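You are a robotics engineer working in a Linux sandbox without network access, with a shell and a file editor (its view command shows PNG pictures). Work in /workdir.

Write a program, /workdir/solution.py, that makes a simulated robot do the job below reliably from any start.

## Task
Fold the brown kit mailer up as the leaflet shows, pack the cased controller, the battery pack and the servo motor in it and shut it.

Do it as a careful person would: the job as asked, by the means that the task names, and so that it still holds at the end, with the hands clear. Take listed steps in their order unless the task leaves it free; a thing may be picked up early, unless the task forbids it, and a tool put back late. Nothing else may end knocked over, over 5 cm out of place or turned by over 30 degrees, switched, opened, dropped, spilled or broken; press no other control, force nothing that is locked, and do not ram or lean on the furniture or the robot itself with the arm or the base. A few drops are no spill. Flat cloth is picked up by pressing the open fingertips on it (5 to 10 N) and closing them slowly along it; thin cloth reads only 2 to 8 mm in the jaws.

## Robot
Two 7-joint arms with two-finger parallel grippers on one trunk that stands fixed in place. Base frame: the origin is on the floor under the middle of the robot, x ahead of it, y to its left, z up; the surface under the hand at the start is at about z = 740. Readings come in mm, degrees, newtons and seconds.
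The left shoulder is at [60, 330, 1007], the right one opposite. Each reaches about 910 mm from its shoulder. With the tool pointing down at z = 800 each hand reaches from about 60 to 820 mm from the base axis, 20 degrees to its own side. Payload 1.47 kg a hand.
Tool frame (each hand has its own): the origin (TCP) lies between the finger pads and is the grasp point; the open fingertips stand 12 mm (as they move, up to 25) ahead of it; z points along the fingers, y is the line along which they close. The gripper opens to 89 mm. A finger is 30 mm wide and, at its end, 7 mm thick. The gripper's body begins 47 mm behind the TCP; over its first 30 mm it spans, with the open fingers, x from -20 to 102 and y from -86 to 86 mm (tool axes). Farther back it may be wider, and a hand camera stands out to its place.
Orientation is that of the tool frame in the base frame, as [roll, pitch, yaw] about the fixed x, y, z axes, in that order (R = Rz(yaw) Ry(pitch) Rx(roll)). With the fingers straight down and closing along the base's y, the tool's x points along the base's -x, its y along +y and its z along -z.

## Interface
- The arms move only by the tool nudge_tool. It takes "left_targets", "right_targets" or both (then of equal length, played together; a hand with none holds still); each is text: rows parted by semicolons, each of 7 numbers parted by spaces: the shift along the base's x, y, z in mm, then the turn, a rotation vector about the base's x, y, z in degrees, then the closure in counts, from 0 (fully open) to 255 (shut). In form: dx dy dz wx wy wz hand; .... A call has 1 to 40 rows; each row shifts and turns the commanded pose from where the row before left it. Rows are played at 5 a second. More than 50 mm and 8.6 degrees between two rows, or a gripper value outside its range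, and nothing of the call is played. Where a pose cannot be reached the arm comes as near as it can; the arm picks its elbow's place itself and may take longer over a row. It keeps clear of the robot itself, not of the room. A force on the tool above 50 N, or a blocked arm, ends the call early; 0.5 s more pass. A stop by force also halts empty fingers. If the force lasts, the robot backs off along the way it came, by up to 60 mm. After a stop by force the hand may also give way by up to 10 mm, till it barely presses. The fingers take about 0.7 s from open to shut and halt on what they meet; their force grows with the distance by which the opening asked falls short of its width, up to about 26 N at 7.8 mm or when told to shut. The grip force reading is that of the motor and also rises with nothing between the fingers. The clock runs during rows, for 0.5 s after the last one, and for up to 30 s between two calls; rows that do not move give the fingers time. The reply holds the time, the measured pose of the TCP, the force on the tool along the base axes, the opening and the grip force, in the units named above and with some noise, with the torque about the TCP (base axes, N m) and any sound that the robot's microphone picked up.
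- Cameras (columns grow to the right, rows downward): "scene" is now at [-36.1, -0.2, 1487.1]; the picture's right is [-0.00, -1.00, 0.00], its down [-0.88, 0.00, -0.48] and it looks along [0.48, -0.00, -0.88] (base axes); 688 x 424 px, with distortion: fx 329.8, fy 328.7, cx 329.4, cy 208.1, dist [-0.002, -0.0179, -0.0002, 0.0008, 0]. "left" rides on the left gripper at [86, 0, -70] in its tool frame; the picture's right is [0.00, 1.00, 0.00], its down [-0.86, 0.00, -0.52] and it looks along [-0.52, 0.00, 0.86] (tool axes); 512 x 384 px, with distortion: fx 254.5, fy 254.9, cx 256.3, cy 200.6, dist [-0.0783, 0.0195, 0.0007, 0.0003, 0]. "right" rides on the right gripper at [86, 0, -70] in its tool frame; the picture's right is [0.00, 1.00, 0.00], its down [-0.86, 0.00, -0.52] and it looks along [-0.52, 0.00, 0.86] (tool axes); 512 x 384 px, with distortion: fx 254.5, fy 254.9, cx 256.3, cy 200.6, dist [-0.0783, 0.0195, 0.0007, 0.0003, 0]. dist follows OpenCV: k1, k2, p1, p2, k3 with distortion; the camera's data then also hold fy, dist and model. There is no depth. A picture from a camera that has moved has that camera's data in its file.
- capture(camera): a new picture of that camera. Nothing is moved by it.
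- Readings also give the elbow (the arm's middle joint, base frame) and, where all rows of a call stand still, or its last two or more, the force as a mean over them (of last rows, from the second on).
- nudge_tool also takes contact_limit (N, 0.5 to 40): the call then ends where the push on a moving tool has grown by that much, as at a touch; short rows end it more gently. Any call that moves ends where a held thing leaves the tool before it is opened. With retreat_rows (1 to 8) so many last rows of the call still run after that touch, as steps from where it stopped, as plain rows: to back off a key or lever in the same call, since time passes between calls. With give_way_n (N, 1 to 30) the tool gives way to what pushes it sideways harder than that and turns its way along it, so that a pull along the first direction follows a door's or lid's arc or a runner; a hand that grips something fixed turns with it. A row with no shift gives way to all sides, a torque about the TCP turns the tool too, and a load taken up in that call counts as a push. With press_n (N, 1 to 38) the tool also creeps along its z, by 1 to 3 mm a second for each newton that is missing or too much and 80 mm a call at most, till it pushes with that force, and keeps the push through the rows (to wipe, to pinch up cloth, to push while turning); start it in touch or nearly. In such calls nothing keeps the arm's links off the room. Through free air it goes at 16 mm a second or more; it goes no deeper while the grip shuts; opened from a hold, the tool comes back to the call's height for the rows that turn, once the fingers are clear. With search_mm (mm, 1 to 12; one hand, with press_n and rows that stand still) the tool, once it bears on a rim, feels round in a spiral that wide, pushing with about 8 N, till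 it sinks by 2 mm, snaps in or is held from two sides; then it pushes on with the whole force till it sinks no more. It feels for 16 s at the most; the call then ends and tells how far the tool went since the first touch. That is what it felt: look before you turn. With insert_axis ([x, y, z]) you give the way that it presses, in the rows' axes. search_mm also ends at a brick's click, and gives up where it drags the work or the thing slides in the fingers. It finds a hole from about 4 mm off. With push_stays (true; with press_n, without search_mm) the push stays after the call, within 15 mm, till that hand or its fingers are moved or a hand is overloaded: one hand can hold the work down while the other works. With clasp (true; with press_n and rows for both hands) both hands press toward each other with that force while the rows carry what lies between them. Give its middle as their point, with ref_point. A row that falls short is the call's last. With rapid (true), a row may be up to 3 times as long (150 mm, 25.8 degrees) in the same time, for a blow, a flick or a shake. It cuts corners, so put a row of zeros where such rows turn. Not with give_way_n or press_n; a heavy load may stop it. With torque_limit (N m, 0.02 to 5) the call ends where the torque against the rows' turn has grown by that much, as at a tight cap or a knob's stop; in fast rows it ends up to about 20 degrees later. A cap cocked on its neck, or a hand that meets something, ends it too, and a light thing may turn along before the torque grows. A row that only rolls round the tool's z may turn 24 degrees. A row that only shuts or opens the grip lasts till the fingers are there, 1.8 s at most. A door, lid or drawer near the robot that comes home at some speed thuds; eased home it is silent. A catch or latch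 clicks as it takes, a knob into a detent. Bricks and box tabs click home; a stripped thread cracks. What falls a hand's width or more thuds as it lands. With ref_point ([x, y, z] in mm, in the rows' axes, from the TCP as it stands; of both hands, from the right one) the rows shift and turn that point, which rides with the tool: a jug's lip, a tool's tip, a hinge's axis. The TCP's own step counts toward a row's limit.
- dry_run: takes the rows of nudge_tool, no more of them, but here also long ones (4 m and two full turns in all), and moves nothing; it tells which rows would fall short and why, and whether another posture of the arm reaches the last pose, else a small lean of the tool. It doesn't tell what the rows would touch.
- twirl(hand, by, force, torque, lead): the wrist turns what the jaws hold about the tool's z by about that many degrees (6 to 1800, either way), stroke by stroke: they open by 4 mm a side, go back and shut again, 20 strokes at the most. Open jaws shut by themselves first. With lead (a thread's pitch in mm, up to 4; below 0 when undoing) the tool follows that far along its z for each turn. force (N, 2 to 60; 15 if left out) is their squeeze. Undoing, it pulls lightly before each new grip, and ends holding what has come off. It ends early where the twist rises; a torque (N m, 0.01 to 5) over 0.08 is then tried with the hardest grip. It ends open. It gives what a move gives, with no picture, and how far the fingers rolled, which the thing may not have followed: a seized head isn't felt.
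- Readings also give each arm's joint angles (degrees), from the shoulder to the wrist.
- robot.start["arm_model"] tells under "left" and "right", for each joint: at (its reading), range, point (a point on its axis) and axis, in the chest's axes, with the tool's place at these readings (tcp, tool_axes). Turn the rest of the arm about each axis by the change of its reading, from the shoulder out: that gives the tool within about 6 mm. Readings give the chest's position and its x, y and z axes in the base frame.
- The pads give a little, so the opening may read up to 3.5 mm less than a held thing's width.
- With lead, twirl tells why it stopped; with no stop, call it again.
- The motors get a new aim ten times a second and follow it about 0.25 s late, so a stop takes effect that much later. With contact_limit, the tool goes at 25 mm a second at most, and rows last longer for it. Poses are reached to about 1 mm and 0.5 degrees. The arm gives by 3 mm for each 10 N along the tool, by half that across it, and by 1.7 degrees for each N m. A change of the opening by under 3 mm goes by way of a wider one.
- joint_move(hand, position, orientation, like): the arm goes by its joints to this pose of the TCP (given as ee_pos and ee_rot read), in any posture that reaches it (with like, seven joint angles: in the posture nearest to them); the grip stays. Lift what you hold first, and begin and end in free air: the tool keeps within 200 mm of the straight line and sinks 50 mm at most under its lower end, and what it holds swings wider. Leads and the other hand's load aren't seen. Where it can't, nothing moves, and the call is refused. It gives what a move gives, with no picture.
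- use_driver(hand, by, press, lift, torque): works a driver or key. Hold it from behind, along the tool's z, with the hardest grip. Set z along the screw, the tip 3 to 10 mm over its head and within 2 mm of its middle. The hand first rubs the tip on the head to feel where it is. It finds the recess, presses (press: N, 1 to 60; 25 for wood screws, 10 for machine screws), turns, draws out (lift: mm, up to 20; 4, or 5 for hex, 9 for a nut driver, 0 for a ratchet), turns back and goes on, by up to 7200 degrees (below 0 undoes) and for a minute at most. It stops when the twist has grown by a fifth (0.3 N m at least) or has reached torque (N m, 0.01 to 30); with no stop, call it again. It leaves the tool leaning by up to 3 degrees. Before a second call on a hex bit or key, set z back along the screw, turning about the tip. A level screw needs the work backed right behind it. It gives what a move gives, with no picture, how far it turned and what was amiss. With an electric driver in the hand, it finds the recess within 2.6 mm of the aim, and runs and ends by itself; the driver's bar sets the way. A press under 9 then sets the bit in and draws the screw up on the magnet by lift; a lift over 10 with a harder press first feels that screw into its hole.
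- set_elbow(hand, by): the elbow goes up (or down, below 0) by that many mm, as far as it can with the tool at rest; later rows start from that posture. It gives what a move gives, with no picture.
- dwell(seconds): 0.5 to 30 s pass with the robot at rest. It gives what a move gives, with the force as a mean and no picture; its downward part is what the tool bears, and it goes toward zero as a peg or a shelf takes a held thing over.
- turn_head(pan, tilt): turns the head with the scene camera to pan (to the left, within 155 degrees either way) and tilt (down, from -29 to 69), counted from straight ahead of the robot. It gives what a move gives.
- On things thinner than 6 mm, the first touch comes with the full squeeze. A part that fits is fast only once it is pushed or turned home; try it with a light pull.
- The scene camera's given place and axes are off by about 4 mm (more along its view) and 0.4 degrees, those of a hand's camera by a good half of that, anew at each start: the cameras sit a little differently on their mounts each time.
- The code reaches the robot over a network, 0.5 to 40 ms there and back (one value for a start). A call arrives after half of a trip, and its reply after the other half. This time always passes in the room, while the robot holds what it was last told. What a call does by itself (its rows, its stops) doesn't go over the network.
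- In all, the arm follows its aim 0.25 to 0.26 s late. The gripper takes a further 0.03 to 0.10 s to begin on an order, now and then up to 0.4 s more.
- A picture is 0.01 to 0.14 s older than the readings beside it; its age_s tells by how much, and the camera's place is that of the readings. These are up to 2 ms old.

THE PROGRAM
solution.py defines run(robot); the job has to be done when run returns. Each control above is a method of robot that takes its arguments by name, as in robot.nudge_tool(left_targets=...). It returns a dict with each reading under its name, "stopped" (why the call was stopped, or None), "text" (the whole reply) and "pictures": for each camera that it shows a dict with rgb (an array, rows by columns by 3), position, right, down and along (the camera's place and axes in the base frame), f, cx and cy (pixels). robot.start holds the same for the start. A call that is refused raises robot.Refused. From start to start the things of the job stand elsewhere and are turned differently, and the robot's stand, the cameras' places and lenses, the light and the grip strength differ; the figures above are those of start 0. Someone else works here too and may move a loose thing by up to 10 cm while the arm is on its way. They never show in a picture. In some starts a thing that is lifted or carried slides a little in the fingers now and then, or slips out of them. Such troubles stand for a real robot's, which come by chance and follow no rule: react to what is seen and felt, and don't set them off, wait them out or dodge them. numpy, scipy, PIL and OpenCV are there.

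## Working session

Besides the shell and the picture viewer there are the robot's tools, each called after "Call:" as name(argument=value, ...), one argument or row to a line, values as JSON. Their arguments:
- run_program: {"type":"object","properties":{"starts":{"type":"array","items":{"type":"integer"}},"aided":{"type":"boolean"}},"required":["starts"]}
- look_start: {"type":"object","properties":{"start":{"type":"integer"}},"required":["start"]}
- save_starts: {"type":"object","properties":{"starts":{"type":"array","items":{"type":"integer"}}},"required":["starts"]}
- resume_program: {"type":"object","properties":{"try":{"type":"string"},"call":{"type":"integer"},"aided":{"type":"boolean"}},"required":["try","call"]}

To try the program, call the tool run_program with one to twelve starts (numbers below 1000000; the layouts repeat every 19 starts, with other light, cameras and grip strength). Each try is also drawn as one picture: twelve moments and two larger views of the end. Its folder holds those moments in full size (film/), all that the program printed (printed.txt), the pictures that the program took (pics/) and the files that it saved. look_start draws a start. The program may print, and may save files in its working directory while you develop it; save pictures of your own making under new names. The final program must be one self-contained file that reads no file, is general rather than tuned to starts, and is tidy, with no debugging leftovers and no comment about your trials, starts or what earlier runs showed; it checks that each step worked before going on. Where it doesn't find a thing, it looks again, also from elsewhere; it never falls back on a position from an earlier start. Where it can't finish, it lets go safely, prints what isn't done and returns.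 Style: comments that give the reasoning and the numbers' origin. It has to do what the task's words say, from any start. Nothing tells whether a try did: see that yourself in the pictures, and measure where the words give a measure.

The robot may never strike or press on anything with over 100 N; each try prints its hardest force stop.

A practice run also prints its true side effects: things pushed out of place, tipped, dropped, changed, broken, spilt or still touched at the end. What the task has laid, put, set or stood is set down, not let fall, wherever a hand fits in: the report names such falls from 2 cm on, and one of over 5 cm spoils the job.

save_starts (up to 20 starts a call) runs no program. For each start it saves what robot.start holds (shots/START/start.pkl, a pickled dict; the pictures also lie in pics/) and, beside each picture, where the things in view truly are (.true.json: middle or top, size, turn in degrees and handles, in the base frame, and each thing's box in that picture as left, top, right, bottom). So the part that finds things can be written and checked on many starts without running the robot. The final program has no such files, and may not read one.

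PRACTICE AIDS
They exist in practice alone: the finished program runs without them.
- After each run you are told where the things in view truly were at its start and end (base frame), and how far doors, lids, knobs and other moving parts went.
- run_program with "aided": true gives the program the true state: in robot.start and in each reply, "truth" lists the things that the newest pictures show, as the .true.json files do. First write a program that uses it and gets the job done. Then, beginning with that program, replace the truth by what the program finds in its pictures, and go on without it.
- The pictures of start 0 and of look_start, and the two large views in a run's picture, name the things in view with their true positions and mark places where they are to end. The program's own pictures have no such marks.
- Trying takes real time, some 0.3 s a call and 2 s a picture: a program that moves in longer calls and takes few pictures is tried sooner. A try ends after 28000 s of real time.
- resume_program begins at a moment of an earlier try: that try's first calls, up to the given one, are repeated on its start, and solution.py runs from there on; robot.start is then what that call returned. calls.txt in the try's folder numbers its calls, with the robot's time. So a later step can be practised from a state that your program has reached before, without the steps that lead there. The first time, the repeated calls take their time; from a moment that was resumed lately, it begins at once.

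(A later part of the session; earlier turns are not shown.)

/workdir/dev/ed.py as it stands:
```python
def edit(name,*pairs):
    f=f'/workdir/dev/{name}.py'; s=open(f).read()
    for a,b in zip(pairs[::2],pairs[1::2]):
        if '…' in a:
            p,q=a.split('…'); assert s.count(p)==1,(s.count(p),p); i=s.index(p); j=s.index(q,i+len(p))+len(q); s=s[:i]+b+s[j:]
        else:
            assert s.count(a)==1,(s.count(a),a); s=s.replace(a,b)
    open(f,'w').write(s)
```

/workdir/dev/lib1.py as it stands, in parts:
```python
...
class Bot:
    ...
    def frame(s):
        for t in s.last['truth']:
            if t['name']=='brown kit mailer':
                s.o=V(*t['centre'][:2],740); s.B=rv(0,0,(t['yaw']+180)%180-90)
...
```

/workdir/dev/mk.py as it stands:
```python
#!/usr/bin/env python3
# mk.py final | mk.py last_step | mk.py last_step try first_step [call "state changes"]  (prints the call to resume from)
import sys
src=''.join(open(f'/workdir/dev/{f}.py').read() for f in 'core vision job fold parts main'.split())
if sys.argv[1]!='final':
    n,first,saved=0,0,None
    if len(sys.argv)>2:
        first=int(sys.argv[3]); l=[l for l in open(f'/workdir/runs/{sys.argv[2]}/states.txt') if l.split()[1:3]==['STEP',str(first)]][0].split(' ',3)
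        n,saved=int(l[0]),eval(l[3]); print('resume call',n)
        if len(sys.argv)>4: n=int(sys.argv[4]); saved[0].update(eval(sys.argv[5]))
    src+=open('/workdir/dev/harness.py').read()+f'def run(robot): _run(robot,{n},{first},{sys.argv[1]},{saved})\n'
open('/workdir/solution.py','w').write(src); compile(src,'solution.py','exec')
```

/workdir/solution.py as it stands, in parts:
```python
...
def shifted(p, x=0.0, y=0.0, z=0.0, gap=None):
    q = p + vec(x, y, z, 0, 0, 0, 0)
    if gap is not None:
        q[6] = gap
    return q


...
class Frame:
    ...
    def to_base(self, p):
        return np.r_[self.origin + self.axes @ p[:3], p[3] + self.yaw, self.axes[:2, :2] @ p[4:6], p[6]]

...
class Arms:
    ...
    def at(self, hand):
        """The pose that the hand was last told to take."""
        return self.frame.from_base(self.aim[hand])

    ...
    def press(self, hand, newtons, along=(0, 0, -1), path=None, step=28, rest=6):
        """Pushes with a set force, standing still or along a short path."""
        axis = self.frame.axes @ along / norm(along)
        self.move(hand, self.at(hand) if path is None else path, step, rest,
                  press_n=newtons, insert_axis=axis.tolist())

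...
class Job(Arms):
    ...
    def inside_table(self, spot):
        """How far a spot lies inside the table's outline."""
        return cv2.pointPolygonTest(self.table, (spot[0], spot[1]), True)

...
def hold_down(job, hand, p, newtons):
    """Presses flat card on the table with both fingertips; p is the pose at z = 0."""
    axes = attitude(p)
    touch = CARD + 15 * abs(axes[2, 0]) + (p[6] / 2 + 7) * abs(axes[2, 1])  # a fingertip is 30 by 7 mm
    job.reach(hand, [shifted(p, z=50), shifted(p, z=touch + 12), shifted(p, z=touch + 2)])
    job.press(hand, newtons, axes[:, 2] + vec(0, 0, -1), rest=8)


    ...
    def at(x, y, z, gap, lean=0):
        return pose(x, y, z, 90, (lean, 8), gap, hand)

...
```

Call:
run_program(
  starts=[38,39,42,47,57,58,61,66],
  aided=true,
)

```text
start 38: the program ran to its end; ended at 145 s after 69 calls; force stops 0; side effects: none; picture: runs/069_start38/film.png
truly, at the start (base frame, mm): brown kit mailer middle [328.0, 77.0, 741.0], turned -92.0 degrees; cased controller middle [285.0, -394.0, 749.0], turned 126.0 degrees; brown kit mailer inside top [332.0, 76.0, 743.0], turned -92.0 degrees; battery pack middle [404.0, 343.0, 748.0], turned -171.0 degrees; servo motor middle [507.0, 344.0, 750.0], turned -96.0 degrees; brown kit mailer right lid wing middle [500.0, -45.0, 741.0], turned to 0.0 degrees (shut 90.0, open 0.0); brown kit mailer right back ear middle [411.0, -51.0, 742.0], turned to 0.0 degrees (shut 90.0, open 0.0); brown kit mailer left inner wall middle [335.0, 284.0, 742.0], turned to 0.0 degrees (shut 90.0, open 0.0); brown kit mailer left back ear middle [419.0, 199.0, 741.0], turned to 0.0 degrees (shut 90.0, open 0.0); brown kit mailer left lid wing middle [508.0, 187.0, 741.0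], turned to 0.0 degrees (shut 90.0, open 0.0); brown kit mailer left wall top middle [333.0, 248.0, 742.0], turned to 0.0 degrees (shut 90.0, open 0.0); brown kit mailer lid middle [504.0, 71.0, 741.0], turned to -0.0 degrees (shut 90.0, open 0.0); brown kit mailer back wall middle [417.0, 74.0, 741.0], turned to -0.0 degrees (shut 90.0, open 0.0); brown kit mailer right outer wall middle [323.0, -59.0, 742.0], turned to 0.0 degrees (shut 90.0, open 0.0); brown kit mailer right wall top middle [322.0, -95.0, 742.0], turned to 0.0 degrees (shut 90.0, open 0.0); brown kit mailer left outer wall middle [332.0, 213.0, 741.0], turned to 0.0 degrees (shut 90.0, open 0.0)
truly, at the end (base frame, mm): brown kit mailer middle [350.0, 80.0, 748.0], turned -93.0 degrees; cased controller middle [285.0, -394.0, 749.0], turned 126.0 degrees; brown kit mailer inside top [354.0, 79.0, 749.0], turned -93.0 degrees; battery pack middle [400.0, 401.0, 748.0], turned -172.0 degrees; servo motor middle [507.0, 344.0, 750.0], turned -96.0 degrees; brown kit mailer left front ear middle [298.0, 207.0, 785.0], turned to -4.9 degrees (shut 90.0, open 0.0); brown kit mailer right front ear middle [286.0, -43.0, 785.0], turned to -4.9 degrees (shut 90.0, open 0.0); brown kit mailer left inner wall middle [360.0, 286.0, 749.0], turned to -0.0 degrees (shut 90.0, open 0.0); brown kit mailer right inner wall middle [340.0, -127.0, 749.0], turned to -0.0 degrees (shut 90.0, open 0.0); brown kit mailer left wall top middle [358.0, 251.0, 749.0], turned to -0.0 degrees (shut 90.0, open 0.0); brown kit mailer right wall top middle [342.0, -92.0, 748.0], turned to -0.0 degrees (shut 90.0, open 0.0); brown kit mailer left outer wall middle [356.0, 215.0, 748.0], turned to 0.8 degrees (shut 90.0, open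 0.0); brown kit mailer right outer wall middle [344.0, -56.0, 748.0], turned to 0.7 degrees (shut 90.0, open 0.0); brown kit mailer right back ear middle [431.0, -49.0, 742.0], turned to 0.1 degrees (shut 90.0, open 0.0); brown kit mailer left back ear middle [443.0, 200.0, 742.0], turned to 0.1 degrees (shut 90.0, open 0.0); brown kit mailer front wall middle [294.0, 82.0, 786.0], turned to 84.9 degrees (shut 90.0, open 0.0)
truly, parts that move: brown kit mailer right lid wing turns from 90 (shut) to 0 (open) degrees: 0 at the start, 0 to 0.1 on the way, 0.1 at the end; brown kit mailer right back ear turns from 90 (shut) to 0 (open) degrees: 0 at the start, 0 to 0.1 on the way, 0.1 at the end; brown kit mailer left inner wall turns from 90 (shut) to 0 (open) degrees: 0 at the start, 0 to 0 on the way, -0 at the end; brown kit mailer left back ear turns from 90 (shut) to 0 (open) degrees: 0 at the start, 0 to 0.1 on the way, 0.1 at the end; brown kit mailer left lid wing turns from 90 (shut) to 0 (open) degrees: 0 at the start, 0 to 0.2 on the way, 0.2 at the end; brown kit mailer left wall top turns from 90 (shut) to 0 (open) degrees: 0 at the start, 0 to 0 on the way, -0 at the end; brown kit mailer lid turns from 90 (shut) to 0 (open) degrees: -0 at the start, -0 to 0.4 on the way, 0.1 at the end; brown kit mailer back wall turns from 90 (shut) to 0 (open) degrees: -0 at the start, -0 to 35.7 on the way, 6.2 at the end

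start 39: the program ran to its end; ended at 172 s after 85 calls; force stops 0; side effects: none; picture: runs/069_start39/film.png
truly, at the start (base frame, mm): brown kit mailer middle [374.0, -22.0, 741.0], turned -85.0 degrees; cased controller middle [415.0, -422.0, 749.0], turned -131.0 degrees; brown kit mailer inside top [378.0, -22.0, 743.0], turned -85.0 degrees; battery pack middle [544.0, 235.0, 748.0], turned -180.0 degrees; servo motor middle [409.0, 290.0, 750.0], turned 101.0 degrees; brown kit mailer left inner wall middle [356.0, 184.0, 741.0], turned to 0.0 degrees (shut 90.0, open 0.0); brown kit mailer left wall top middle [359.0, 149.0, 741.0], turned to 0.0 degrees (shut 90.0, open 0.0); brown kit mailer right wall top middle [388.0, -193.0, 741.0], turned to 0.0 degrees (shut 90.0, open 0.0); brown kit mailer right inner wall middle [391.0, -228.0, 741.0], turned to 0.0 degrees (shut 90.0, open 0.0); brown kit mailer right outer wall middle [385.0, -158.0, 741.0], turned to -0.0 degrees (shut 90.0, open 0.0); brown kit mailer left outer wall middle [362.0, 113.0, 741.0], turned to -0.0 degrees (shut 90.0, open 0.0); brown kit mailer left back ear middle [450.0, 110.0, 741.0], turned to 0.0 degrees (shut 90.0, open 0.0); brown kit mailer right back ear middle [471.0, -139.0, 741.0], turned to 0.0 degrees (shut 90.0, open 0.0); brown kit mailer right front ear middle [297.0, -154.0, 741.0], turned to -0.0 degrees (shut 90.0, open 0.0); brown kit mailer left lid wing middle [540.0, 108.0, 741.0], turned to 0.0 degrees (shut 90.0, open 0.0); brown kit mailer right lid wing middle [559.0, -123.0, 741.0], turned to 0.0 degrees (shut 90.0, open 0.0)
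truly, at the end (base frame, mm): brown kit mailer middle [399.0, -22.0, 748.0], turned -85.0 degrees; cased controller middle [415.0, -422.0, 749.0], turned -131.0 degrees; brown kit mailer inside top [403.0, -22.0, 749.0], turned -85.0 degrees; battery pack middle [539.0, 360.0, 748.0], turned -180.0 degrees; servo motor middle [419.0, 359.0, 750.0], turned 100.0 degrees; brown kit mailer right front ear middle [352.0, -152.0, 786.0], turned to -4.1 degrees (shut 90.0, open 0.0); brown kit mailer left front ear middle [331.0, 97.0, 786.0], turned to -4.1 degrees (shut 90.0, open 0.0); brown kit mailer right inner wall middle [417.0, -229.0, 750.0], turned to -0.0 degrees (shut 90.0, open 0.0); brown kit mailer left inner wall middle [381.0, 184.0, 750.0], turned to -0.0 degrees (shut 90.0, open 0.0); brown kit mailer left wall top middle [384.0, 149.0, 749.0], turned to -0.0 degrees (shut 90.0, open 0.0); brown kit mailer right wall top middle [413.0, -194.0, 749.0], turned to -0.0 degrees (shut 90.0, open 0.0); brown kit mailer left outer wall middle [387.0, 113.0, 749.0], turned to 0.9 degrees (shut 90.0, open 0.0); brown kit mailer right outer wall middle [410.0, -158.0, 749.0], turned to 0.9 degrees (shut 90.0, open 0.0); brown kit mailer left back ear middle [475.0, 110.0, 742.0], turned to 0.1 degrees (shut 90.0, open 0.0); brown kit mailer right back ear middle [496.0, -140.0, 742.0], turned to 0.2 degrees (shut 90.0, open 0.0); brown kit mailer front wall middle [343.0, -27.0, 787.0], turned to 84.7 degrees (shut 90.0, open 0.0)
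truly, parts that move: brown kit mailer left inner wall turns from 90 (shut) to 0 (open) degrees: 0 at the start, 0 to 0 on the way, -0 at the end; brown kit mailer left wall top turns from 90 (shut) to 0 (open) degrees: 0 at the start, 0 to 0 on the way, -0 at the end; brown kit mailer right wall top turns from 90 (shut) to 0 (open) degrees: 0 at the start, 0 to 0 on the way, -0 at the end; brown kit mailer right inner wall turns from 90 (shut) to 0 (open) degrees: 0 at the start, 0 to 0 on the way, -0 at the end; brown kit mailer right outer wall turns from 90 (shut) to 0 (open) degrees: -0 at the start, -0 to 1.8 on the way, 0.9 at the end; brown kit mailer left outer wall turns from 90 (shut) to 0 (open) degrees: -0 at the start, -0 to 1.2 on the way, 0.9 at the end; brown kit mailer left back ear turns from 90 (shut) to 0 (open) degrees: 0 at the start, 0 to 0.1 on the way, 0.1 at the end; brown kit mailer right back ear turns from 90 (shut) to 0 (open) degrees: 0 at the start, 0 to 0.2 on the way, 0.2 at the end

start 42: the program ran to its end; ended at 195 s after 100 calls; force stops 0; side effects: none; picture: runs/069_start42/film.png
truly, at the start (base frame, mm): brown kit mailer middle [370.0, -93.0, 741.0], turned -84.0 degrees; cased controller middle [609.0, -283.0, 749.0], turned 131.0 degrees; brown kit mailer inside top [374.0, -93.0, 743.0], turned -84.0 degrees; battery pack middle [473.0, 210.0, 748.0], turned 20.0 degrees; servo motor middle [570.0, 176.0, 750.0], turned -122.0 degrees; brown kit mailer right outer wall middle [385.0, -228.0, 741.0], turned to -0.0 degrees (shut 90.0, open 0.0); brown kit mailer right wall top middle [389.0, -264.0, 741.0], turned to 0.0 degrees (shut 90.0, open 0.0); brown kit mailer right inner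 wall middle [393.0, -299.0, 741.0], turned to 0.0 degrees (shut 90.0, open 0.0); brown kit mailer right back ear middle [471.0, -208.0, 741.0], turned to 0.0 degrees (shut 90.0, open 0.0); brown kit mailer right front ear middle [297.0, -227.0, 741.0], turned to -0.0 degrees (shut 90.0, open 0.0); brown kit mailer left wall top middle [350.0, 77.0, 741.0], turned to 0.0 degrees (shut 90.0, open 0.0); brown kit mailer left inner wall middle [346.0, 112.0, 741.0], turned to 0.0 degrees (shut 90.0, open 0.0); brown kit mailer left outer wall middle [354.0, 42.0, 741.0], turned to -0.0 degrees (shut 90.0, open 0.0); brown kit mailer left back ear middle [442.0, 41.0, 741.0], turned to 0.0 degrees (shut 90.0, open 0.0); brown kit mailer back wall middle [458.0, -83.0, 741.0], turned to -0.0 degrees (shut 90.0, open 0.0); brown kit mailer right lid wing middle [558.0, -189.0, 741.0], turned to 0.0 degrees (shut 90.0, open 0.0)
truly, at the end (base frame, mm): brown kit mailer middle [391.0, -92.0, 748.0], turned -83.0 degrees; cased controller middle [601.0, -358.0, 749.0], turned 130.0 degrees; brown kit mailer inside top [395.0, -92.0, 749.0], turned -83.0 degrees; battery pack middle [479.0, 359.0, 748.0], turned 20.0 degrees; servo motor middle [600.0, 360.0, 750.0], turned -123.0 degrees; brown kit mailer right front ear middle [348.0, -223.0, 785.0], turned to -5.3 degrees (shut 90.0, open 0.0); brown kit mailer left front ear middle [319.0, 25.0, 785.0], turned to -5.3 degrees (shut 90.0, open 0.0); brown kit mailer right inner wall middle [415.0, -298.0, 749.0], turned to -0.0 degrees (shut 90.0, open 0.0); brown kit mailer right wall top middle [411.0, -263.0, 749.0], turned to -0.0 degrees (shut 90.0, open 0.0); brown kit mailer left inner wall middle [368.0, 114.0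, 749.0], turned to -0.0 degrees (shut 90.0, open 0.0); brown kit mailer left wall top middle [372.0, 79.0, 748.0], turned to -0.0 degrees (shut 90.0, open 0.0); brown kit mailer right outer wall middle [407.0, -227.0, 748.0], turned to 0.8 degrees (shut 90.0, open 0.0); brown kit mailer left outer wall middle [376.0, 43.0, 748.0], turned to 0.6 degrees (shut 90.0, open 0.0); brown kit mailer left back ear middle [464.0, 42.0, 742.0], turned to 0.1 degrees (shut 90.0, open 0.0); brown kit mailer right back ear middle [492.0, -206.0, 742.0], turned to 0.1 degrees (shut 90.0, open 0.0); brown kit mailer front wall middle [336.0, -99.0, 786.0], turned to 84.9 degrees (shut 90.0, open 0.0)
truly, parts that move: brown kit mailer right outer wall turns from 90 (shut) to 0 (open) degrees: -0 at the start, -0 to 1.7 on the way, 0.8 at the end; brown kit mailer right wall top turns from 90 (shut) to 0 (open) degrees: 0 at the start, 0 to 0 on the way, -0 at the end; brown kit mailer right inner wall turns from 90 (shut) to 0 (open) degrees: 0 at the start, 0 to 0 on the way, -0 at the end; brown kit mailer right back ear turns from 90 (shut) to 0 (open) degrees: 0 at the start, 0 to 0.1 on the way, 0.1 at the end; brown kit mailer right front ear turns from 90 (shut) to 0 (open) degrees: -0 at the start, -18.9 to -0 on the way, -5.3 at the end; brown kit mailer left wall top turns from 90 (shut) to 0 (open) degrees: 0 at the start, 0 to 0 on the way, -0 at the end; brown kit mailer left inner wall turns from 90 (shut) to 0 (open) degrees: 0 at the start, 0 to 0 on the way, -0 at the end; brown kit mailer left outer wall turns from 90 (shut) to 0 (open) degrees: -0 at the start, -0 to 1.6 on the way, 0.6 at the end

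start 47: the program ran to its end; ended at 148 s after 70 calls; force stops 0; side effects: none; picture: runs/069_start47/film.png
truly, at the start (base frame, mm): brown kit mailer middle [327.0, -52.0, 741.0], turned -98.0 degrees; cased controller middle [381.0, -355.0, 749.0], turned -111.0 degrees; brown kit mailer inside top [331.0, -53.0, 743.0], turned -98.0 degrees; battery pack middle [459.0, 218.0, 748.0], turned -111.0 degrees; servo motor middle [489.0, 339.0, 750.0], turned 135.0 degrees; brown kit mailer left inner wall middle [356.0, 153.0, 741.0], turned to 0.0 degrees (shut 90.0, open 0.0); brown kit mailer left back ear middle [431.0, 59.0, 741.0], turned to 0.0 degrees (shut 90.0, open 0.0); brown kit mailer left wall top middle [351.0, 118.0, 741.0], turned to 0.0 degrees (shut 90.0, open 0.0); brown kit mailer left outer wall middle [346.0, 82.0, 741.0], turned to -0.0 degrees (shut 90.0, open 0.0); brown kit mailer right back ear middle [396.0, -188.0, 741.0], turned to 0.0 degrees (shut 90.0, open 0.0); brown kit mailer left lid wing middle [518.0, 38.0, 741.0], turned to 0.0 degrees (shut 90.0, open 0.0); brown kit mailer right lid wing middle [485.0, -192.0, 741.0], turned to 0.0 degrees (shut 90.0, open 0.0); brown kit mailer back wall middle [415.0, -65.0, 741.0], turned to -0.0 degrees (shut 90.0, open 0.0); brown kit mailer lid middle [501.0, -77.0, 741.0], turned to -0.0 degrees (shut 90.0, open 0.0); brown kit mailer right outer wall middle [308.0, -187.0, 741.0], turned to -0.0 degrees (shut 90.0, open 0.0); brown kit mailer right wall top middle [303.0, -222.0, 741.0], turned to 0.0 degrees (shut 90.0, open 0.0)
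truly, at the end (base frame, mm): brown kit mailer middle [351.0, -54.0, 748.0], turned -99.0 degrees; cased controller middle [381.0, -355.0, 749.0], turned -111.0 degrees; brown kit mailer inside top [355.0, -55.0, 749.0], turned -99.0 degrees; battery pack middle [381.0, 359.0, 748.0], turned -110.0 degrees; servo motor middle [489.0, 339.0, 750.0], turned 135.0 degrees; brown kit mailer left front ear middle [313.0, 78.0, 785.0], turned to -5.5 degrees (shut 90.0, open 0.0); brown kit mailer right front ear middle [274.0, -169.0, 785.0], turned to -5.5 degrees (shut 90.0, open 0.0); brown kit mailer left inner wall middle [383.0, 150.0, 749.0], turned to -0.0 degrees (shut 90.0, open 0.0); brown kit mailer left wall top middle [377.0, 116.0, 749.0], turned to -0.0 degrees (shut 90.0, open 0.0); brown kit mailer right inner wall middle [319.0, -259.0, 749.0], turned to -0.0 degrees (shut 90.0, open 0.0); brown kit mailer right wall top middle [324.0, -224.0, 749.0], turned to -0.0 degrees (shut 90.0, open 0.0); brown kit mailer left outer wall middle [372.0, 80.0, 748.0], turned to 0.8 degrees (shut 90.0, open 0.0); brown kit mailer right outer wall middle [330.0, -189.0, 748.0], turned to 0.8 degrees (shut 90.0, open 0.0); brown kit mailer right back ear middle [418.0, -191.0, 742.0], turned to 0.1 degrees (shut 90.0, open 0.0); brown kit mailer left back ear middle [456.0, 56.0, 742.0], turned to 0.2 degrees (shut 90.0, open 0.0); brown kit mailer front wall middle [296.0, -46.0, 786.0], turned to 85.0 degrees (shut 90.0, open 0.0)
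truly, parts that move: brown kit mailer left inner wall turns from 90 (shut) to 0 (open) degrees: 0 at the start, 0 to 0 on the way, -0 at the end; brown kit mailer left back ear turns from 90 (shut) to 0 (open) degrees: 0 at the start, 0 to 0.2 on the way, 0.2 at the end; brown kit mailer left wall top turns from 90 (shut) to 0 (open) degrees: 0 at the start, 0 to 0 on the way, -0 at the end; brown kit mailer left outer wall turns from 90 (shut) to 0 (open) degrees: -0 at the start, -0 to 1.7 on the way, 0.8 at the end; brown kit mailer right back ear turns from 90 (shut) to 0 (open) degrees: 0 at the start, 0 to 0.1 on the way, 0.1 at the end; brown kit mailer left lid wing turns from 90 (shut) to 0 (open) degrees: 0 at the start, 0 to 0.2 on the way, 0.2 at the end; brown kit mailer right lid wing turns from 90 (shut) to 0 (open) degrees: 0 at the start, 0 to 0.2 on the way, 0.2 at the end; brown kit mailer back wall turns from 90 (shut) to 0 (open) degrees: -0 at the start, -0 to 36 on the way, 6.3 at the end

start 57: the program ran to its end; ended at 145 s after 68 calls; force stops 0; side effects: none; picture: runs/069_start57/film.png
truly, at the start (base frame, mm): brown kit mailer middle [328.0, 77.0, 741.0], turned -92.0 degrees; cased controller middle [285.0, -394.0, 749.0], turned 126.0 degrees; brown kit mailer inside top [332.0, 76.0, 743.0], turned -92.0 degrees; battery pack middle [404.0, 343.0, 748.0], turned -171.0 degrees; servo motor middle [507.0, 344.0, 750.0], turned -96.0 degrees; brown kit mailer right lid wing middle [500.0, -45.0, 741.0], turned to 0.0 degrees (shut 90.0, open 0.0); brown kit mailer right back ear middle [411.0, -51.0, 742.0], turned to 0.0 degrees (shut 90.0, open 0.0); brown kit mailer lid middle [504.0, 71.0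, 741.0], turned to -0.0 degrees (shut 90.0, open 0.0); brown kit mailer back wall middle [417.0, 74.0, 741.0], turned to -0.0 degrees (shut 90.0, open 0.0); brown kit mailer left inner wall middle [335.0, 284.0, 742.0], turned to 0.0 degrees (shut 90.0, open 0.0); brown kit mailer right outer wall middle [323.0, -59.0, 742.0], turned to 0.0 degrees (shut 90.0, open 0.0); brown kit mailer right wall top middle [322.0, -95.0, 742.0], turned to 0.0 degrees (shut 90.0, open 0.0); brown kit mailer left wall top middle [333.0, 248.0, 742.0], turned to 0.0 degrees (shut 90.0, open 0.0); brown kit mailer left back ear middle [419.0, 199.0, 741.0], turned to 0.0 degrees (shut 90.0, open 0.0); brown kit mailer right inner wall middle [321.0, -130.0, 742.0], turned to 0.0 degrees (shut 90.0, open 0.0); brown kit mailer tuck flap middle [588.0, 68.0, 741.0], turned to -0.0 degrees (shut 90.0, open 0.0)
truly, at the end (base frame, mm): brown kit mailer middle [349.0, 78.0, 748.0], turned -92.0 degrees; cased controller middle [285.0, -394.0, 749.0], turned 126.0 degrees; brown kit mailer inside top [353.0, 78.0, 749.0], turned -92.0 degrees; battery pack middle [400.0, 399.0, 748.0], turned -170.0 degrees; servo motor middle [507.0, 344.0, 750.0], turned -96.0 degrees; brown kit mailer left front ear middle [296.0, 205.0, 785.0], turned to -5.2 degrees (shut 90.0, open 0.0); brown kit mailer right front ear middle [287.0, -45.0, 785.0], turned to -5.2 degrees (shut 90.0, open 0.0); brown kit mailer left inner wall middle [357.0, 285.0, 749.0], turned to -0.0 degrees (shut 90.0, open 0.0); brown kit mailer right inner wall middle [341.0, -129.0, 749.0], turned to -0.0 degrees (shut 90.0, open 0.0); brown kit mailer right wall top middle [343.0, -94.0, 749.0], turned to -0.0 degrees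 (shut 90.0, open 0.0); brown kit mailer left wall top middle [356.0, 249.0, 749.0], turned to -0.0 degrees (shut 90.0, open 0.0); brown kit mailer right outer wall middle [344.0, -58.0, 748.0], turned to 0.8 degrees (shut 90.0, open 0.0); brown kit mailer left outer wall middle [354.0, 214.0, 748.0], turned to 0.8 degrees (shut 90.0, open 0.0); brown kit mailer right back ear middle [432.0, -51.0, 742.0], turned to 0.1 degrees (shut 90.0, open 0.0); brown kit mailer left back ear middle [441.0, 199.0, 742.0], turned to 0.1 degrees (shut 90.0, open 0.0); brown kit mailer front wall middle [294.0, 80.0, 786.0], turned to 85.0 degrees (shut 90.0, open 0.0)
truly, parts that move: brown kit mailer right lid wing turns from 90 (shut) to 0 (open) degrees: 0 at the start, 0 to 0.2 on the way, 0.2 at the end; brown kit mailer right back ear turns from 90 (shut) to 0 (open) degrees: 0 at the start, 0 to 0.1 on the way, 0.1 at the end; brown kit mailer lid turns from 90 (shut) to 0 (open) degrees: -0 at the start, -0 to 0.4 on the way, 0 at the end; brown kit mailer back wall turns from 90 (shut) to 0 (open) degrees: -0 at the start, -0 to 36 on the way, 6.4 at the end; brown kit mailer left inner wall turns from 90 (shut) to 0 (open) degrees: 0 at the start, 0 to 0 on the way, -0 at the end; brown kit mailer right outer wall turns from 90 (shut) to 0 (open) degrees: 0 at the start, 0 to 0.8 on the way, 0.8 at the end; brown kit mailer right wall top turns from 90 (shut) to 0 (open) degrees: 0 at the start, 0 to 0 on the way, -0 at the end; brown kit mailer left wall top turns from 90 (shut) to 0 (open) degrees: 0 at the start, 0 to 0 on the way, -0 at the end

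start 58: the program ran to its end; ended at 170 s after 83 calls; force stops 0; side effects: none; picture: runs/069_start58/film.png
truly, at the start (base frame, mm): brown kit mailer middle [374.0, -22.0, 741.0], turned -85.0 degrees; cased controller middle [415.0, -422.0, 749.0], turned -131.0 degrees; brown kit mailer inside top [378.0, -22.0, 743.0], turned -85.0 degrees; battery pack middle [544.0, 235.0, 748.0], turned -180.0 degrees; servo motor middle [409.0, 290.0, 750.0], turned 101.0 degrees; brown kit mailer left back ear middle [450.0, 110.0, 741.0], turned to 0.0 degrees (shut 90.0, open 0.0); brown kit mailer left wall top middle [359.0, 149.0, 741.0], turned to 0.0 degrees (shut 90.0, open 0.0); brown kit mailer left outer wall middle [362.0, 113.0, 741.0], turned to -0.0 degrees (shut 90.0, open 0.0); brown kit mailer left inner wall middle [356.0, 184.0, 741.0], turned to 0.0 degrees (shut 90.0, open 0.0); brown kit mailer left lid wing middle [540.0, 108.0, 741.0], turned to 0.0 degrees (shut 90.0, open 0.0); brown kit mailer right wall top middle [388.0, -193.0, 741.0], turned to 0.0 degrees (shut 90.0, open 0.0); brown kit mailer right outer wall middle [385.0, -158.0, 741.0], turned to -0.0 degrees (shut 90.0, open 0.0); brown kit mailer right back ear middle [471.0, -139.0, 741.0], turned to 0.0 degrees (shut 90.0, open 0.0); brown kit mailer right inner wall middle [391.0, -228.0, 741.0], turned to 0.0 degrees (shut 90.0, open 0.0); brown kit mailer back wall middle [462.0, -15.0, 741.0], turned to -0.0 degrees (shut 90.0, open 0.0); brown kit mailer left front ear middle [276.0, 95.0, 741.0], turned to -0.0 degrees (shut 90.0, open 0.0)
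truly, at the end (base frame, mm): brown kit mailer middle [393.0, -23.0, 747.0], turned -85.0 degrees; cased controller middle [415.0, -422.0, 749.0], turned -131.0 degrees; brown kit mailer inside top [397.0, -22.0, 749.0], turned -85.0 degrees; battery pack middle [541.0, 360.0, 748.0], turned -180.0 degrees; servo motor middle [418.0, 360.0, 750.0], turned 101.0 degrees; brown kit mailer right front ear middle [347.0, -152.0, 785.0], turned to -5.3 degrees (shut 90.0, open 0.0); brown kit mailer left front ear middle [324.0, 96.0, 785.0], turned to -5.3 degrees (shut 90.0, open 0.0); brown kit mailer right inner wall middle [412.0, -229.0, 749.0], turned to -0.0 degrees (shut 90.0, open 0.0); brown kit mailer right wall top middle [409.0, -194.0, 749.0], turned to -0.0 degrees (shut 90.0, open 0.0); brown kit mailer left inner wall middle [374.0, 184.0, 749.0], turned to -0.0 degrees (shut 90.0, open 0.0); brown kit mailer left wall top middle [377.0, 149.0, 748.0], turned to -0.0 degrees (shut 90.0, open 0.0); brown kit mailer right outer wall middle [406.0, -158.0, 748.0], turned to 0.9 degrees (shut 90.0, open 0.0); brown kit mailer left outer wall middle [381.0, 113.0, 748.0], turned to 0.8 degrees (shut 90.0, open 0.0); brown kit mailer left back ear middle [469.0, 110.0, 742.0], turned to 0.1 degrees (shut 90.0, open 0.0); brown kit mailer right back ear middle [491.0, -139.0, 742.0], turned to 0.2 degrees (shut 90.0, open 0.0); brown kit mailer front wall middle [338.0, -28.0, 786.0], turned to 85.0 degrees (shut 90.0, open 0.0)
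truly, parts that move: brown kit mailer left back ear turns from 90 (shut) to 0 (open) degrees: 0 at the start, 0 to 0.1 on the way, 0.1 at the end; brown kit mailer left wall top turns from 90 (shut) to 0 (open) degrees: 0 at the start, 0 to 0 on the way, -0 at the end; brown kit mailer left outer wall turns from 90 (shut) to 0 (open) degrees: -0 at the start, -0 to 0.8 on the way, 0.8 at the end; brown kit mailer left inner wall turns from 90 (shut) to 0 (open) degrees: 0 at the start, 0 to 0 on the way, -0 at the end; brown kit mailer left lid wing turns from 90 (shut) to 0 (open) degrees: 0 at the start, 0 to 0.2 on the way, 0.2 at the end; brown kit mailer right wall top turns from 90 (shut) to 0 (open) degrees: 0 at the start, 0 to 0 on the way, -0 at the end; brown kit mailer right outer wall turns from 90 (shut) to 0 (open) degrees: -0 at the start, -0 to 1.7 on the way, 0.9 at the end; brown kit mailer right back ear turns from 90 (shut) to 0 (open) degrees: 0 at the start, 0 to 0.2 on the way, 0.2 at the end

start 61: the program ran to its end; ended at 199 s after 102 calls; force stops 0; side effects: none; picture: runs/069_start61/film.png
truly, at the start (base frame, mm): brown kit mailer middle [370.0, -93.0, 741.0], turned -84.0 degrees; cased controller middle [609.0, -283.0, 749.0], turned 131.0 degrees; brown kit mailer inside top [374.0, -93.0, 743.0], turned -84.0 degrees; battery pack middle [473.0, 210.0, 748.0], turned 20.0 degrees; servo motor middle [570.0, 176.0, 750.0], turned -122.0 degrees; brown kit mailer right back ear middle [471.0, -208.0, 741.0], turned to 0.0 degrees (shut 90.0, open 0.0); brown kit mailer right outer wall middle [385.0, -228.0, 741.0], turned to -0.0 degrees (shut 90.0, open 0.0); brown kit mailer right wall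 top middle [389.0, -264.0, 741.0], turned to 0.0 degrees (shut 90.0, open 0.0); brown kit mailer right inner wall middle [393.0, -299.0, 741.0], turned to 0.0 degrees (shut 90.0, open 0.0); brown kit mailer back wall middle [458.0, -83.0, 741.0], turned to -0.0 degrees (shut 90.0, open 0.0); brown kit mailer right front ear middle [297.0, -227.0, 741.0], turned to -0.0 degrees (shut 90.0, open 0.0); brown kit mailer right lid wing middle [558.0, -189.0, 741.0], turned to 0.0 degrees (shut 90.0, open 0.0); brown kit mailer front wall middle [281.0, -103.0, 741.0], turned to 0.0 degrees (shut 90.0, open 0.0); brown kit mailer left inner wall middle [346.0, 112.0, 741.0], turned to 0.0 degrees (shut 90.0, open 0.0); brown kit mailer lid middle [545.0, -73.0, 741.0], turned to -0.0 degrees (shut 90.0, open 0.0); brown kit mailer left wall top middle [350.0, 77.0, 741.0], turned to 0.0 degrees (shut 90.0, open 0.0)
truly, at the end (base frame, mm): brown kit mailer middle [391.0, -94.0, 748.0], turned -83.0 degrees; cased controller middle [602.0, -359.0, 749.0], turned 130.0 degrees; brown kit mailer inside top [395.0, -93.0, 749.0], turned -83.0 degrees; battery pack middle [480.0, 362.0, 748.0], turned 20.0 degrees; servo motor middle [599.0, 359.0, 750.0], turned -123.0 degrees; brown kit mailer right front ear middle [350.0, -225.0, 786.0], turned to -3.7 degrees (shut 90.0, open 0.0); brown kit mailer left front ear middle [319.0, 23.0, 786.0], turned to -3.7 degrees (shut 90.0, open 0.0); brown kit mailer right inner wall middle [416.0, -299.0, 750.0], turned to -0.0 degrees (shut 90.0, open 0.0); brown kit mailer left inner wall middle [366.0, 112.0, 750.0], turned to -0.0 degrees (shut 90.0, open 0.0); brown kit mailer left wall top middle [370.0, 77.0, 749.0], turned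 to -0.0 degrees (shut 90.0, open 0.0); brown kit mailer right wall top middle [412.0, -264.0, 749.0], turned to -0.0 degrees (shut 90.0, open 0.0); brown kit mailer left outer wall middle [374.0, 41.0, 749.0], turned to 0.8 degrees (shut 90.0, open 0.0); brown kit mailer right outer wall middle [408.0, -229.0, 749.0], turned to 0.9 degrees (shut 90.0, open 0.0); brown kit mailer left back ear middle [462.0, 41.0, 742.0], turned to 0.1 degrees (shut 90.0, open 0.0); brown kit mailer right back ear middle [493.0, -207.0, 742.0], turned to 0.1 degrees (shut 90.0, open 0.0); brown kit mailer front wall middle [336.0, -101.0, 787.0], turned to 84.5 degrees (shut 90.0, open 0.0)
truly, parts that move: brown kit mailer right back ear turns from 90 (shut) to 0 (open) degrees: 0 at the start, 0 to 0.1 on the way, 0.1 at the end; brown kit mailer right outer wall turns from 90 (shut) to 0 (open) degrees: -0 at the start, -0 to 1.8 on the way, 0.9 at the end; brown kit mailer right wall top turns from 90 (shut) to 0 (open) degrees: 0 at the start, 0 to 0 on the way, -0 at the end; brown kit mailer right inner wall turns from 90 (shut) to 0 (open) degrees: 0 at the start, 0 to 0 on the way, -0 at the end; brown kit mailer back wall turns from 90 (shut) to 0 (open) degrees: -0 at the start, -0 to 35.8 on the way, 6.6 at the end; brown kit mailer right front ear turns from 90 (shut) to 0 (open) degrees: -0 at the start, -17.2 to -0 on the way, -3.7 at the end; brown kit mailer right lid wing turns from 90 (shut) to 0 (open) degrees: 0 at the start, 0 to 0.2 on the way, 0.2 at the end; brown kit mailer front wall turns from 90 (shut) to 0 (open) degrees: 0 at the start, -0.9 to 144.4 on the way, 84.5 at the end

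start 66: the program ran to its end; ended at 149 s after 69 calls; force stops 0; side effects: none; picture: runs/069_start66/film.png
truly, at the start (base frame, mm): brown kit mailer middle [327.0, -52.0, 741.0], turned -98.0 degrees; cased controller middle [381.0, -355.0, 749.0], turned -111.0 degrees; brown kit mailer inside top [331.0, -53.0, 743.0], turned -98.0 degrees; battery pack middle [459.0, 218.0, 748.0], turned -111.0 degrees; servo motor middle [489.0, 339.0, 750.0], turned 135.0 degrees; brown kit mailer right lid wing middle [485.0, -192.0, 741.0], turned to 0.0 degrees (shut 90.0, open 0.0); brown kit mailer right back ear middle [396.0, -188.0, 741.0], turned to 0.0 degrees (shut 90.0, open 0.0); brown kit mailer lid middle [501.0, -77.0, 741.0], turned to -0.0 degrees (shut 90.0, open 0.0); brown kit mailer back wall middle [415.0, -65.0, 741.0], turned to -0.0 degrees (shut 90.0, open 0.0); brown kit mailer tuck flap middle [584.0, -89.0, 741.0], turned to -0.0 degrees (shut 90.0, open 0.0); brown kit mailer right outer wall middle [308.0, -187.0, 741.0], turned to -0.0 degrees (shut 90.0, open 0.0); brown kit mailer right wall top middle [303.0, -222.0, 741.0], turned to 0.0 degrees (shut 90.0, open 0.0); brown kit mailer right inner wall middle [298.0, -257.0, 741.0], turned to 0.0 degrees (shut 90.0, open 0.0); brown kit mailer left lid wing middle [518.0, 38.0, 741.0], turned to 0.0 degrees (shut 90.0, open 0.0); brown kit mailer left back ear middle [431.0, 59.0, 741.0], turned to 0.0 degrees (shut 90.0, open 0.0); leaflet middle [765.0, -121.0, 873.0], turned -100.0 degrees
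truly, at the end (base frame, mm): brown kit mailer middle [351.0, -52.0, 747.0], turned -99.0 degrees; cased controller middle [381.0, -355.0, 749.0], turned -111.0 degrees; brown kit mailer inside top [355.0, -53.0, 748.0], turned -99.0 degrees; battery pack middle [382.0, 359.0, 748.0], turned -110.0 degrees; servo motor middle [489.0, 339.0, 750.0], turned 135.0 degrees; brown kit mailer left front ear middle [312.0, 80.0, 783.0], turned to -6.2 degrees (shut 90.0, open 0.0); brown kit mailer right front ear middle [274.0, -167.0, 783.0], turned to -6.2 degrees (shut 90.0, open 0.0); brown kit mailer left inner wall middle [382.0, 152.0, 748.0], turned to -0.0 degrees (shut 90.0, open 0.0); brown kit mailer right inner wall middle [320.0, -257.0, 748.0], turned to -0.0 degrees (shut 90.0, open 0.0); brown kit mailer left wall top middle [377.0, 117.0, 748.0], turned to -0.0 degrees (shut 90.0, open 0.0); brown kit mailer right wall top middle [325.0, -222.0, 748.0], turned to -0.0 degrees (shut 90.0, open 0.0); brown kit mailer left outer wall middle [371.0, 82.0, 747.0], turned to 0.9 degrees (shut 90.0, open 0.0); brown kit mailer right outer wall middle [330.0, -187.0, 747.0], turned to 0.8 degrees (shut 90.0, open 0.0); brown kit mailer right back ear middle [418.0, -189.0, 742.0], turned to 0.1 degrees (shut 90.0, open 0.0); brown kit mailer left back ear middle [456.0, 58.0, 742.0], turned to 0.2 degrees (shut 90.0, open 0.0); brown kit mailer front wall middle [295.0, -44.0, 784.0], turned to 85.2 degrees (shut 90.0, open 0.0)
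truly, parts that move: brown kit mailer right lid wing turns from 90 (shut) to 0 (open) degrees: 0 at the start, 0 to 0.2 on the way, 0.2 at the end; brown kit mailer right back ear turns from 90 (shut) to 0 (open) degrees: 0 at the start, 0 to 0.1 on the way, 0.1 at the end; brown kit mailer lid turns from 90 (shut) to 0 (open) degrees: -0 at the start, -0 to 0.4 on the way, 0.1 at the end; brown kit mailer back wall turns from 90 (shut) to 0 (open) degrees: -0 at the start, -0 to 36.1 on the way, 5.4 at the end; brown kit mailer tuck flap turns from 90 (shut) to 0 (open) degrees: -0 at the start, -0 to -0 on the way, -0 at the end; brown kit mailer right outer wall turns from 90 (shut) to 0 (open) degrees: -0 at the start, -0 to 0.8 on the way, 0.8 at the end; brown kit mailer right wall top turns from 90 (shut) to 0 (open) degrees: 0 at the start, 0 to 0 on the way, -0 at the end; brown kit mailer right inner wall turns from 90 (shut) to 0 (open) degrees: 0 at the start, 0 to 0 on the way, -0 at the end
```

```bash
cd /workdir; for d in runs/069_*; do echo == $d; grep '^!!' $d/log.txt; awk '/^== 2/{p=1} p' $d/log.txt | grep -A3 hold_down | cut -c1-130 | head -4; done
```

```text
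== runs/069_start38
41 t70 hold_down r(82 22 8) F(-2.1 -5.4 20.7) w38.0 box(328 77 742 y-2 t0) 
42 t74 fold_front_w r(98 24 8) F(-4.2 -0.5 12.5) box(342 79 742 y-2 t0) 
43 t76 fold_front_w r(98 25 8) F(-7.2 -3.6 22.5) w37.1  
44 SEEN tk=4 box(342.3 79.9 y-2.2 t0) mis0.001 | TRUE box(342 79 742 y-2 t0)
== runs/069_start39
56 t96 hold_down l(81 -20 8) F(-3.4 6.2 21.5) w38.4 box(374 -22 742 y5 t0) 
58 t100 fold_front_w l(102 -25 8) F(-5.1 -0.9 13.1) box(393 -26 742 y5 t0)  row 12 (left hand): the held thing left the tool; the 
59 t102 fold_front_w l(102 -25 8) F(-8.0 2.1 22.6) w37.4  
60 SEEN tk=3 box(392.7 -26.0 y4.6 t-0) mis0.001 | TRUE box(393 -26 742 y5 t0)
== runs/069_start42
72 t120 hold_down l(82 -21 8) F(-2.9 7.0 20.8) w37.4 box(370 -93 742 y6 t0) 
73 t124 fold_front_w l(98 -23 8) F(-4.8 0.2 12.7) box(385 -95 742 y6 t0) 
74 t126 fold_front_w l(98 -24 8) F(-7.3 4.1 22.5)  
75 SEEN tk=4 box(384.7 -93.8 y6.5 t0) mis0.001 | TRUE box(385 -95 742 y6 t0)
== runs/069_start47
41 t72 hold_down r(81 21 8) F(-4.6 -5.7 22.6) box(327 -52 742 y-8 t0) 
43 t77 fold_front_w r(102 25 8) F(-4.5 -0.2 11.8) w34.4 box(345 -52 742 y-8 t0)  row 6 (right hand): the held thing left the tool;
44 t79 fold_front_w r(102 25 8) F(-7.8 -3.4 23.2) box(346 -52 742 y-8 t0) 
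45 SEEN tk=3 box(345.6 -51.8 y-8.2 t-0) mis0.001 | TRUE box(346 -52 742 y-8 t0)
== runs/069_start57
40 t70 hold_down r(81 21 8) F(-3.1 -6.0 20.8) w38.6 box(328 77 742 y-2 t0) 
41 t74 fold_front_w r(98 23 8) F(-5.0 -0.6 12.9) box(343 79 742 y-2 t0) 
42 t76 fold_front_w r(98 24 8) F(-6.5 -3.5 22.9)  
43 SEEN tk=4 box(343.2 78.8 y-1.7 t0) mis0.001 | TRUE box(343 79 742 y-2 t0)
== runs/069_start58
56 t97 hold_down l(81 -22 8) F(-3.6 5.4 21.0) w37.8 box(374 -22 742 y5 t0) 
57 t100 fold_front_w l(97 -24 8) F(-5.1 0.1 13.3) box(389 -24 742 y5 t0) 
58 t102 fold_front_w l(99 -24 8) F(-7.7 2.6 22.6) w37.1 box(390 -24 742 y5 t0) 
59 SEEN tk=4 box(389.8 -23.9 y5.1 t0) mis0.001 | TRUE box(390 -24 742 y5 t0)
== runs/069_start61
73 t122 hold_down l(82 -22 8) F(-2.0 5.4 20.4) w38.0 box(370 -93 742 y6 t0) 
74 t125 fold_front_w l(98 -24 8) F(-4.6 0.9 13.7) box(384 -95 742 y7 t0) 
75 t127 fold_front_w l(98 -24 8) F(-7.3 4.2 22.9)  
76 SEEN tk=4 box(383.3 -94.7 y6.5 t0) mis0.001 | TRUE box(384 -95 742 y7 t0)
== runs/069_start66
41 t75 hold_down r(82 21 8) F(-3.4 -4.6 22.0) w38.0 box(327 -52 742 y-8 t0) 
42 t79 fold_front_w r(100 22 8) F(-4.2 -0.4 12.5) box(344 -52 742 y-8 t0) 
43 t81 fold_front_w r(100 23 8) F(-7.8 -2.9 23.1) w37.4  
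44 SEEN tk=4 box(344.1 -52.3 y-8.3 t-0) mis0.001 | TRUE box(344 -52 742 y-8 t0)
```

```bash
cd /workdir/dev; cat > /tmp/e.py <<'EOF'
import sys; sys.path.insert(0,'/workdir/dev')
from ed import edit
edit('fold',
'''    hold_down(job, holder, hold, 24)
    if job.inside_table…        job.press(holder, 24)
''',
'''    near_edge = job.inside_table(job.frame.to_base(shifted(catch, -30))) < 20
    hold_down(job, holder, hold, 13 if near_edge else 24)
    if near_edge:
        # The finger needs table to stand on. The holder drags the blank, as it grips better than the table.
        # It bears down fully only afterward, since the force of a moving arm is unsteady.
        job.press(holder, 13, path=shifted(job.at(holder), 22), step=3, rest=2)
        job.press(holder, 24)
''')
EOF
python3 /tmp/e.py && cd .. && dev/mk.py final && diff solution.py dev/solution_065.py; awk 'length>120' solution.py; cp solution.py dev/solution_070.py
```

```text
664,666c664,665
<     near_edge = job.inside_table(job.frame.to_base(shifted(catch, -30))) < 20
<     hold_down(job, holder, hold, 13 if near_edge else 24)
<     if near_edge:
---
>     hold_down(job, holder, hold, 24)
>     if job.inside_table(job.frame.to_base(shifted(catch, -30))) < 20:
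668,670c667
<         # It bears down fully only afterward, since the force of a moving arm is unsteady.
<         job.press(holder, 13, path=shifted(job.at(holder), 22), step=3, rest=2)
<         job.press(holder, 24)
---
>         job.press(holder, 24, path=shifted(job.at(holder), 22), step=3)
1108,1110c1105,1108
< def attempt(job, what, step, *arguments):
<     """Runs a step, which checks its own result, up to eight times. Gives whether it worked."""
<     for failures in range(8):
---
> def attempt(job, step, *arguments):
>     """Runs a step, which checks its own result, up to eight times. Gives what went wrong, or None."""
>     failure = None
>     for _ in range(8):
1112c1110
<             if failures and job.table is not None:
---
>             if failure and job.table is not None:
1115c1113
<             return True
---
>             return None
1117c1115
<             print(f"An attempt to {what} failed: {trouble}.")
---
>             failure = str(trouble)
1119c1117
<     return False
---
>     return failure
1124,1126c1122,1125
<     for number, step in enumerate(STEPS):
<         if not attempt(job, *step):
<             print(f"Not done: {', '.join(what for what, *_ in STEPS[number:])}.")
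---
>     for number, (_, *step) in enumerate(STEPS):
>         failure = attempt(job, *step)
>         if failure:
>             print(f"Stopped: {failure}. Not done: {', '.join(what for what, *_ in STEPS[number:])}.")
```

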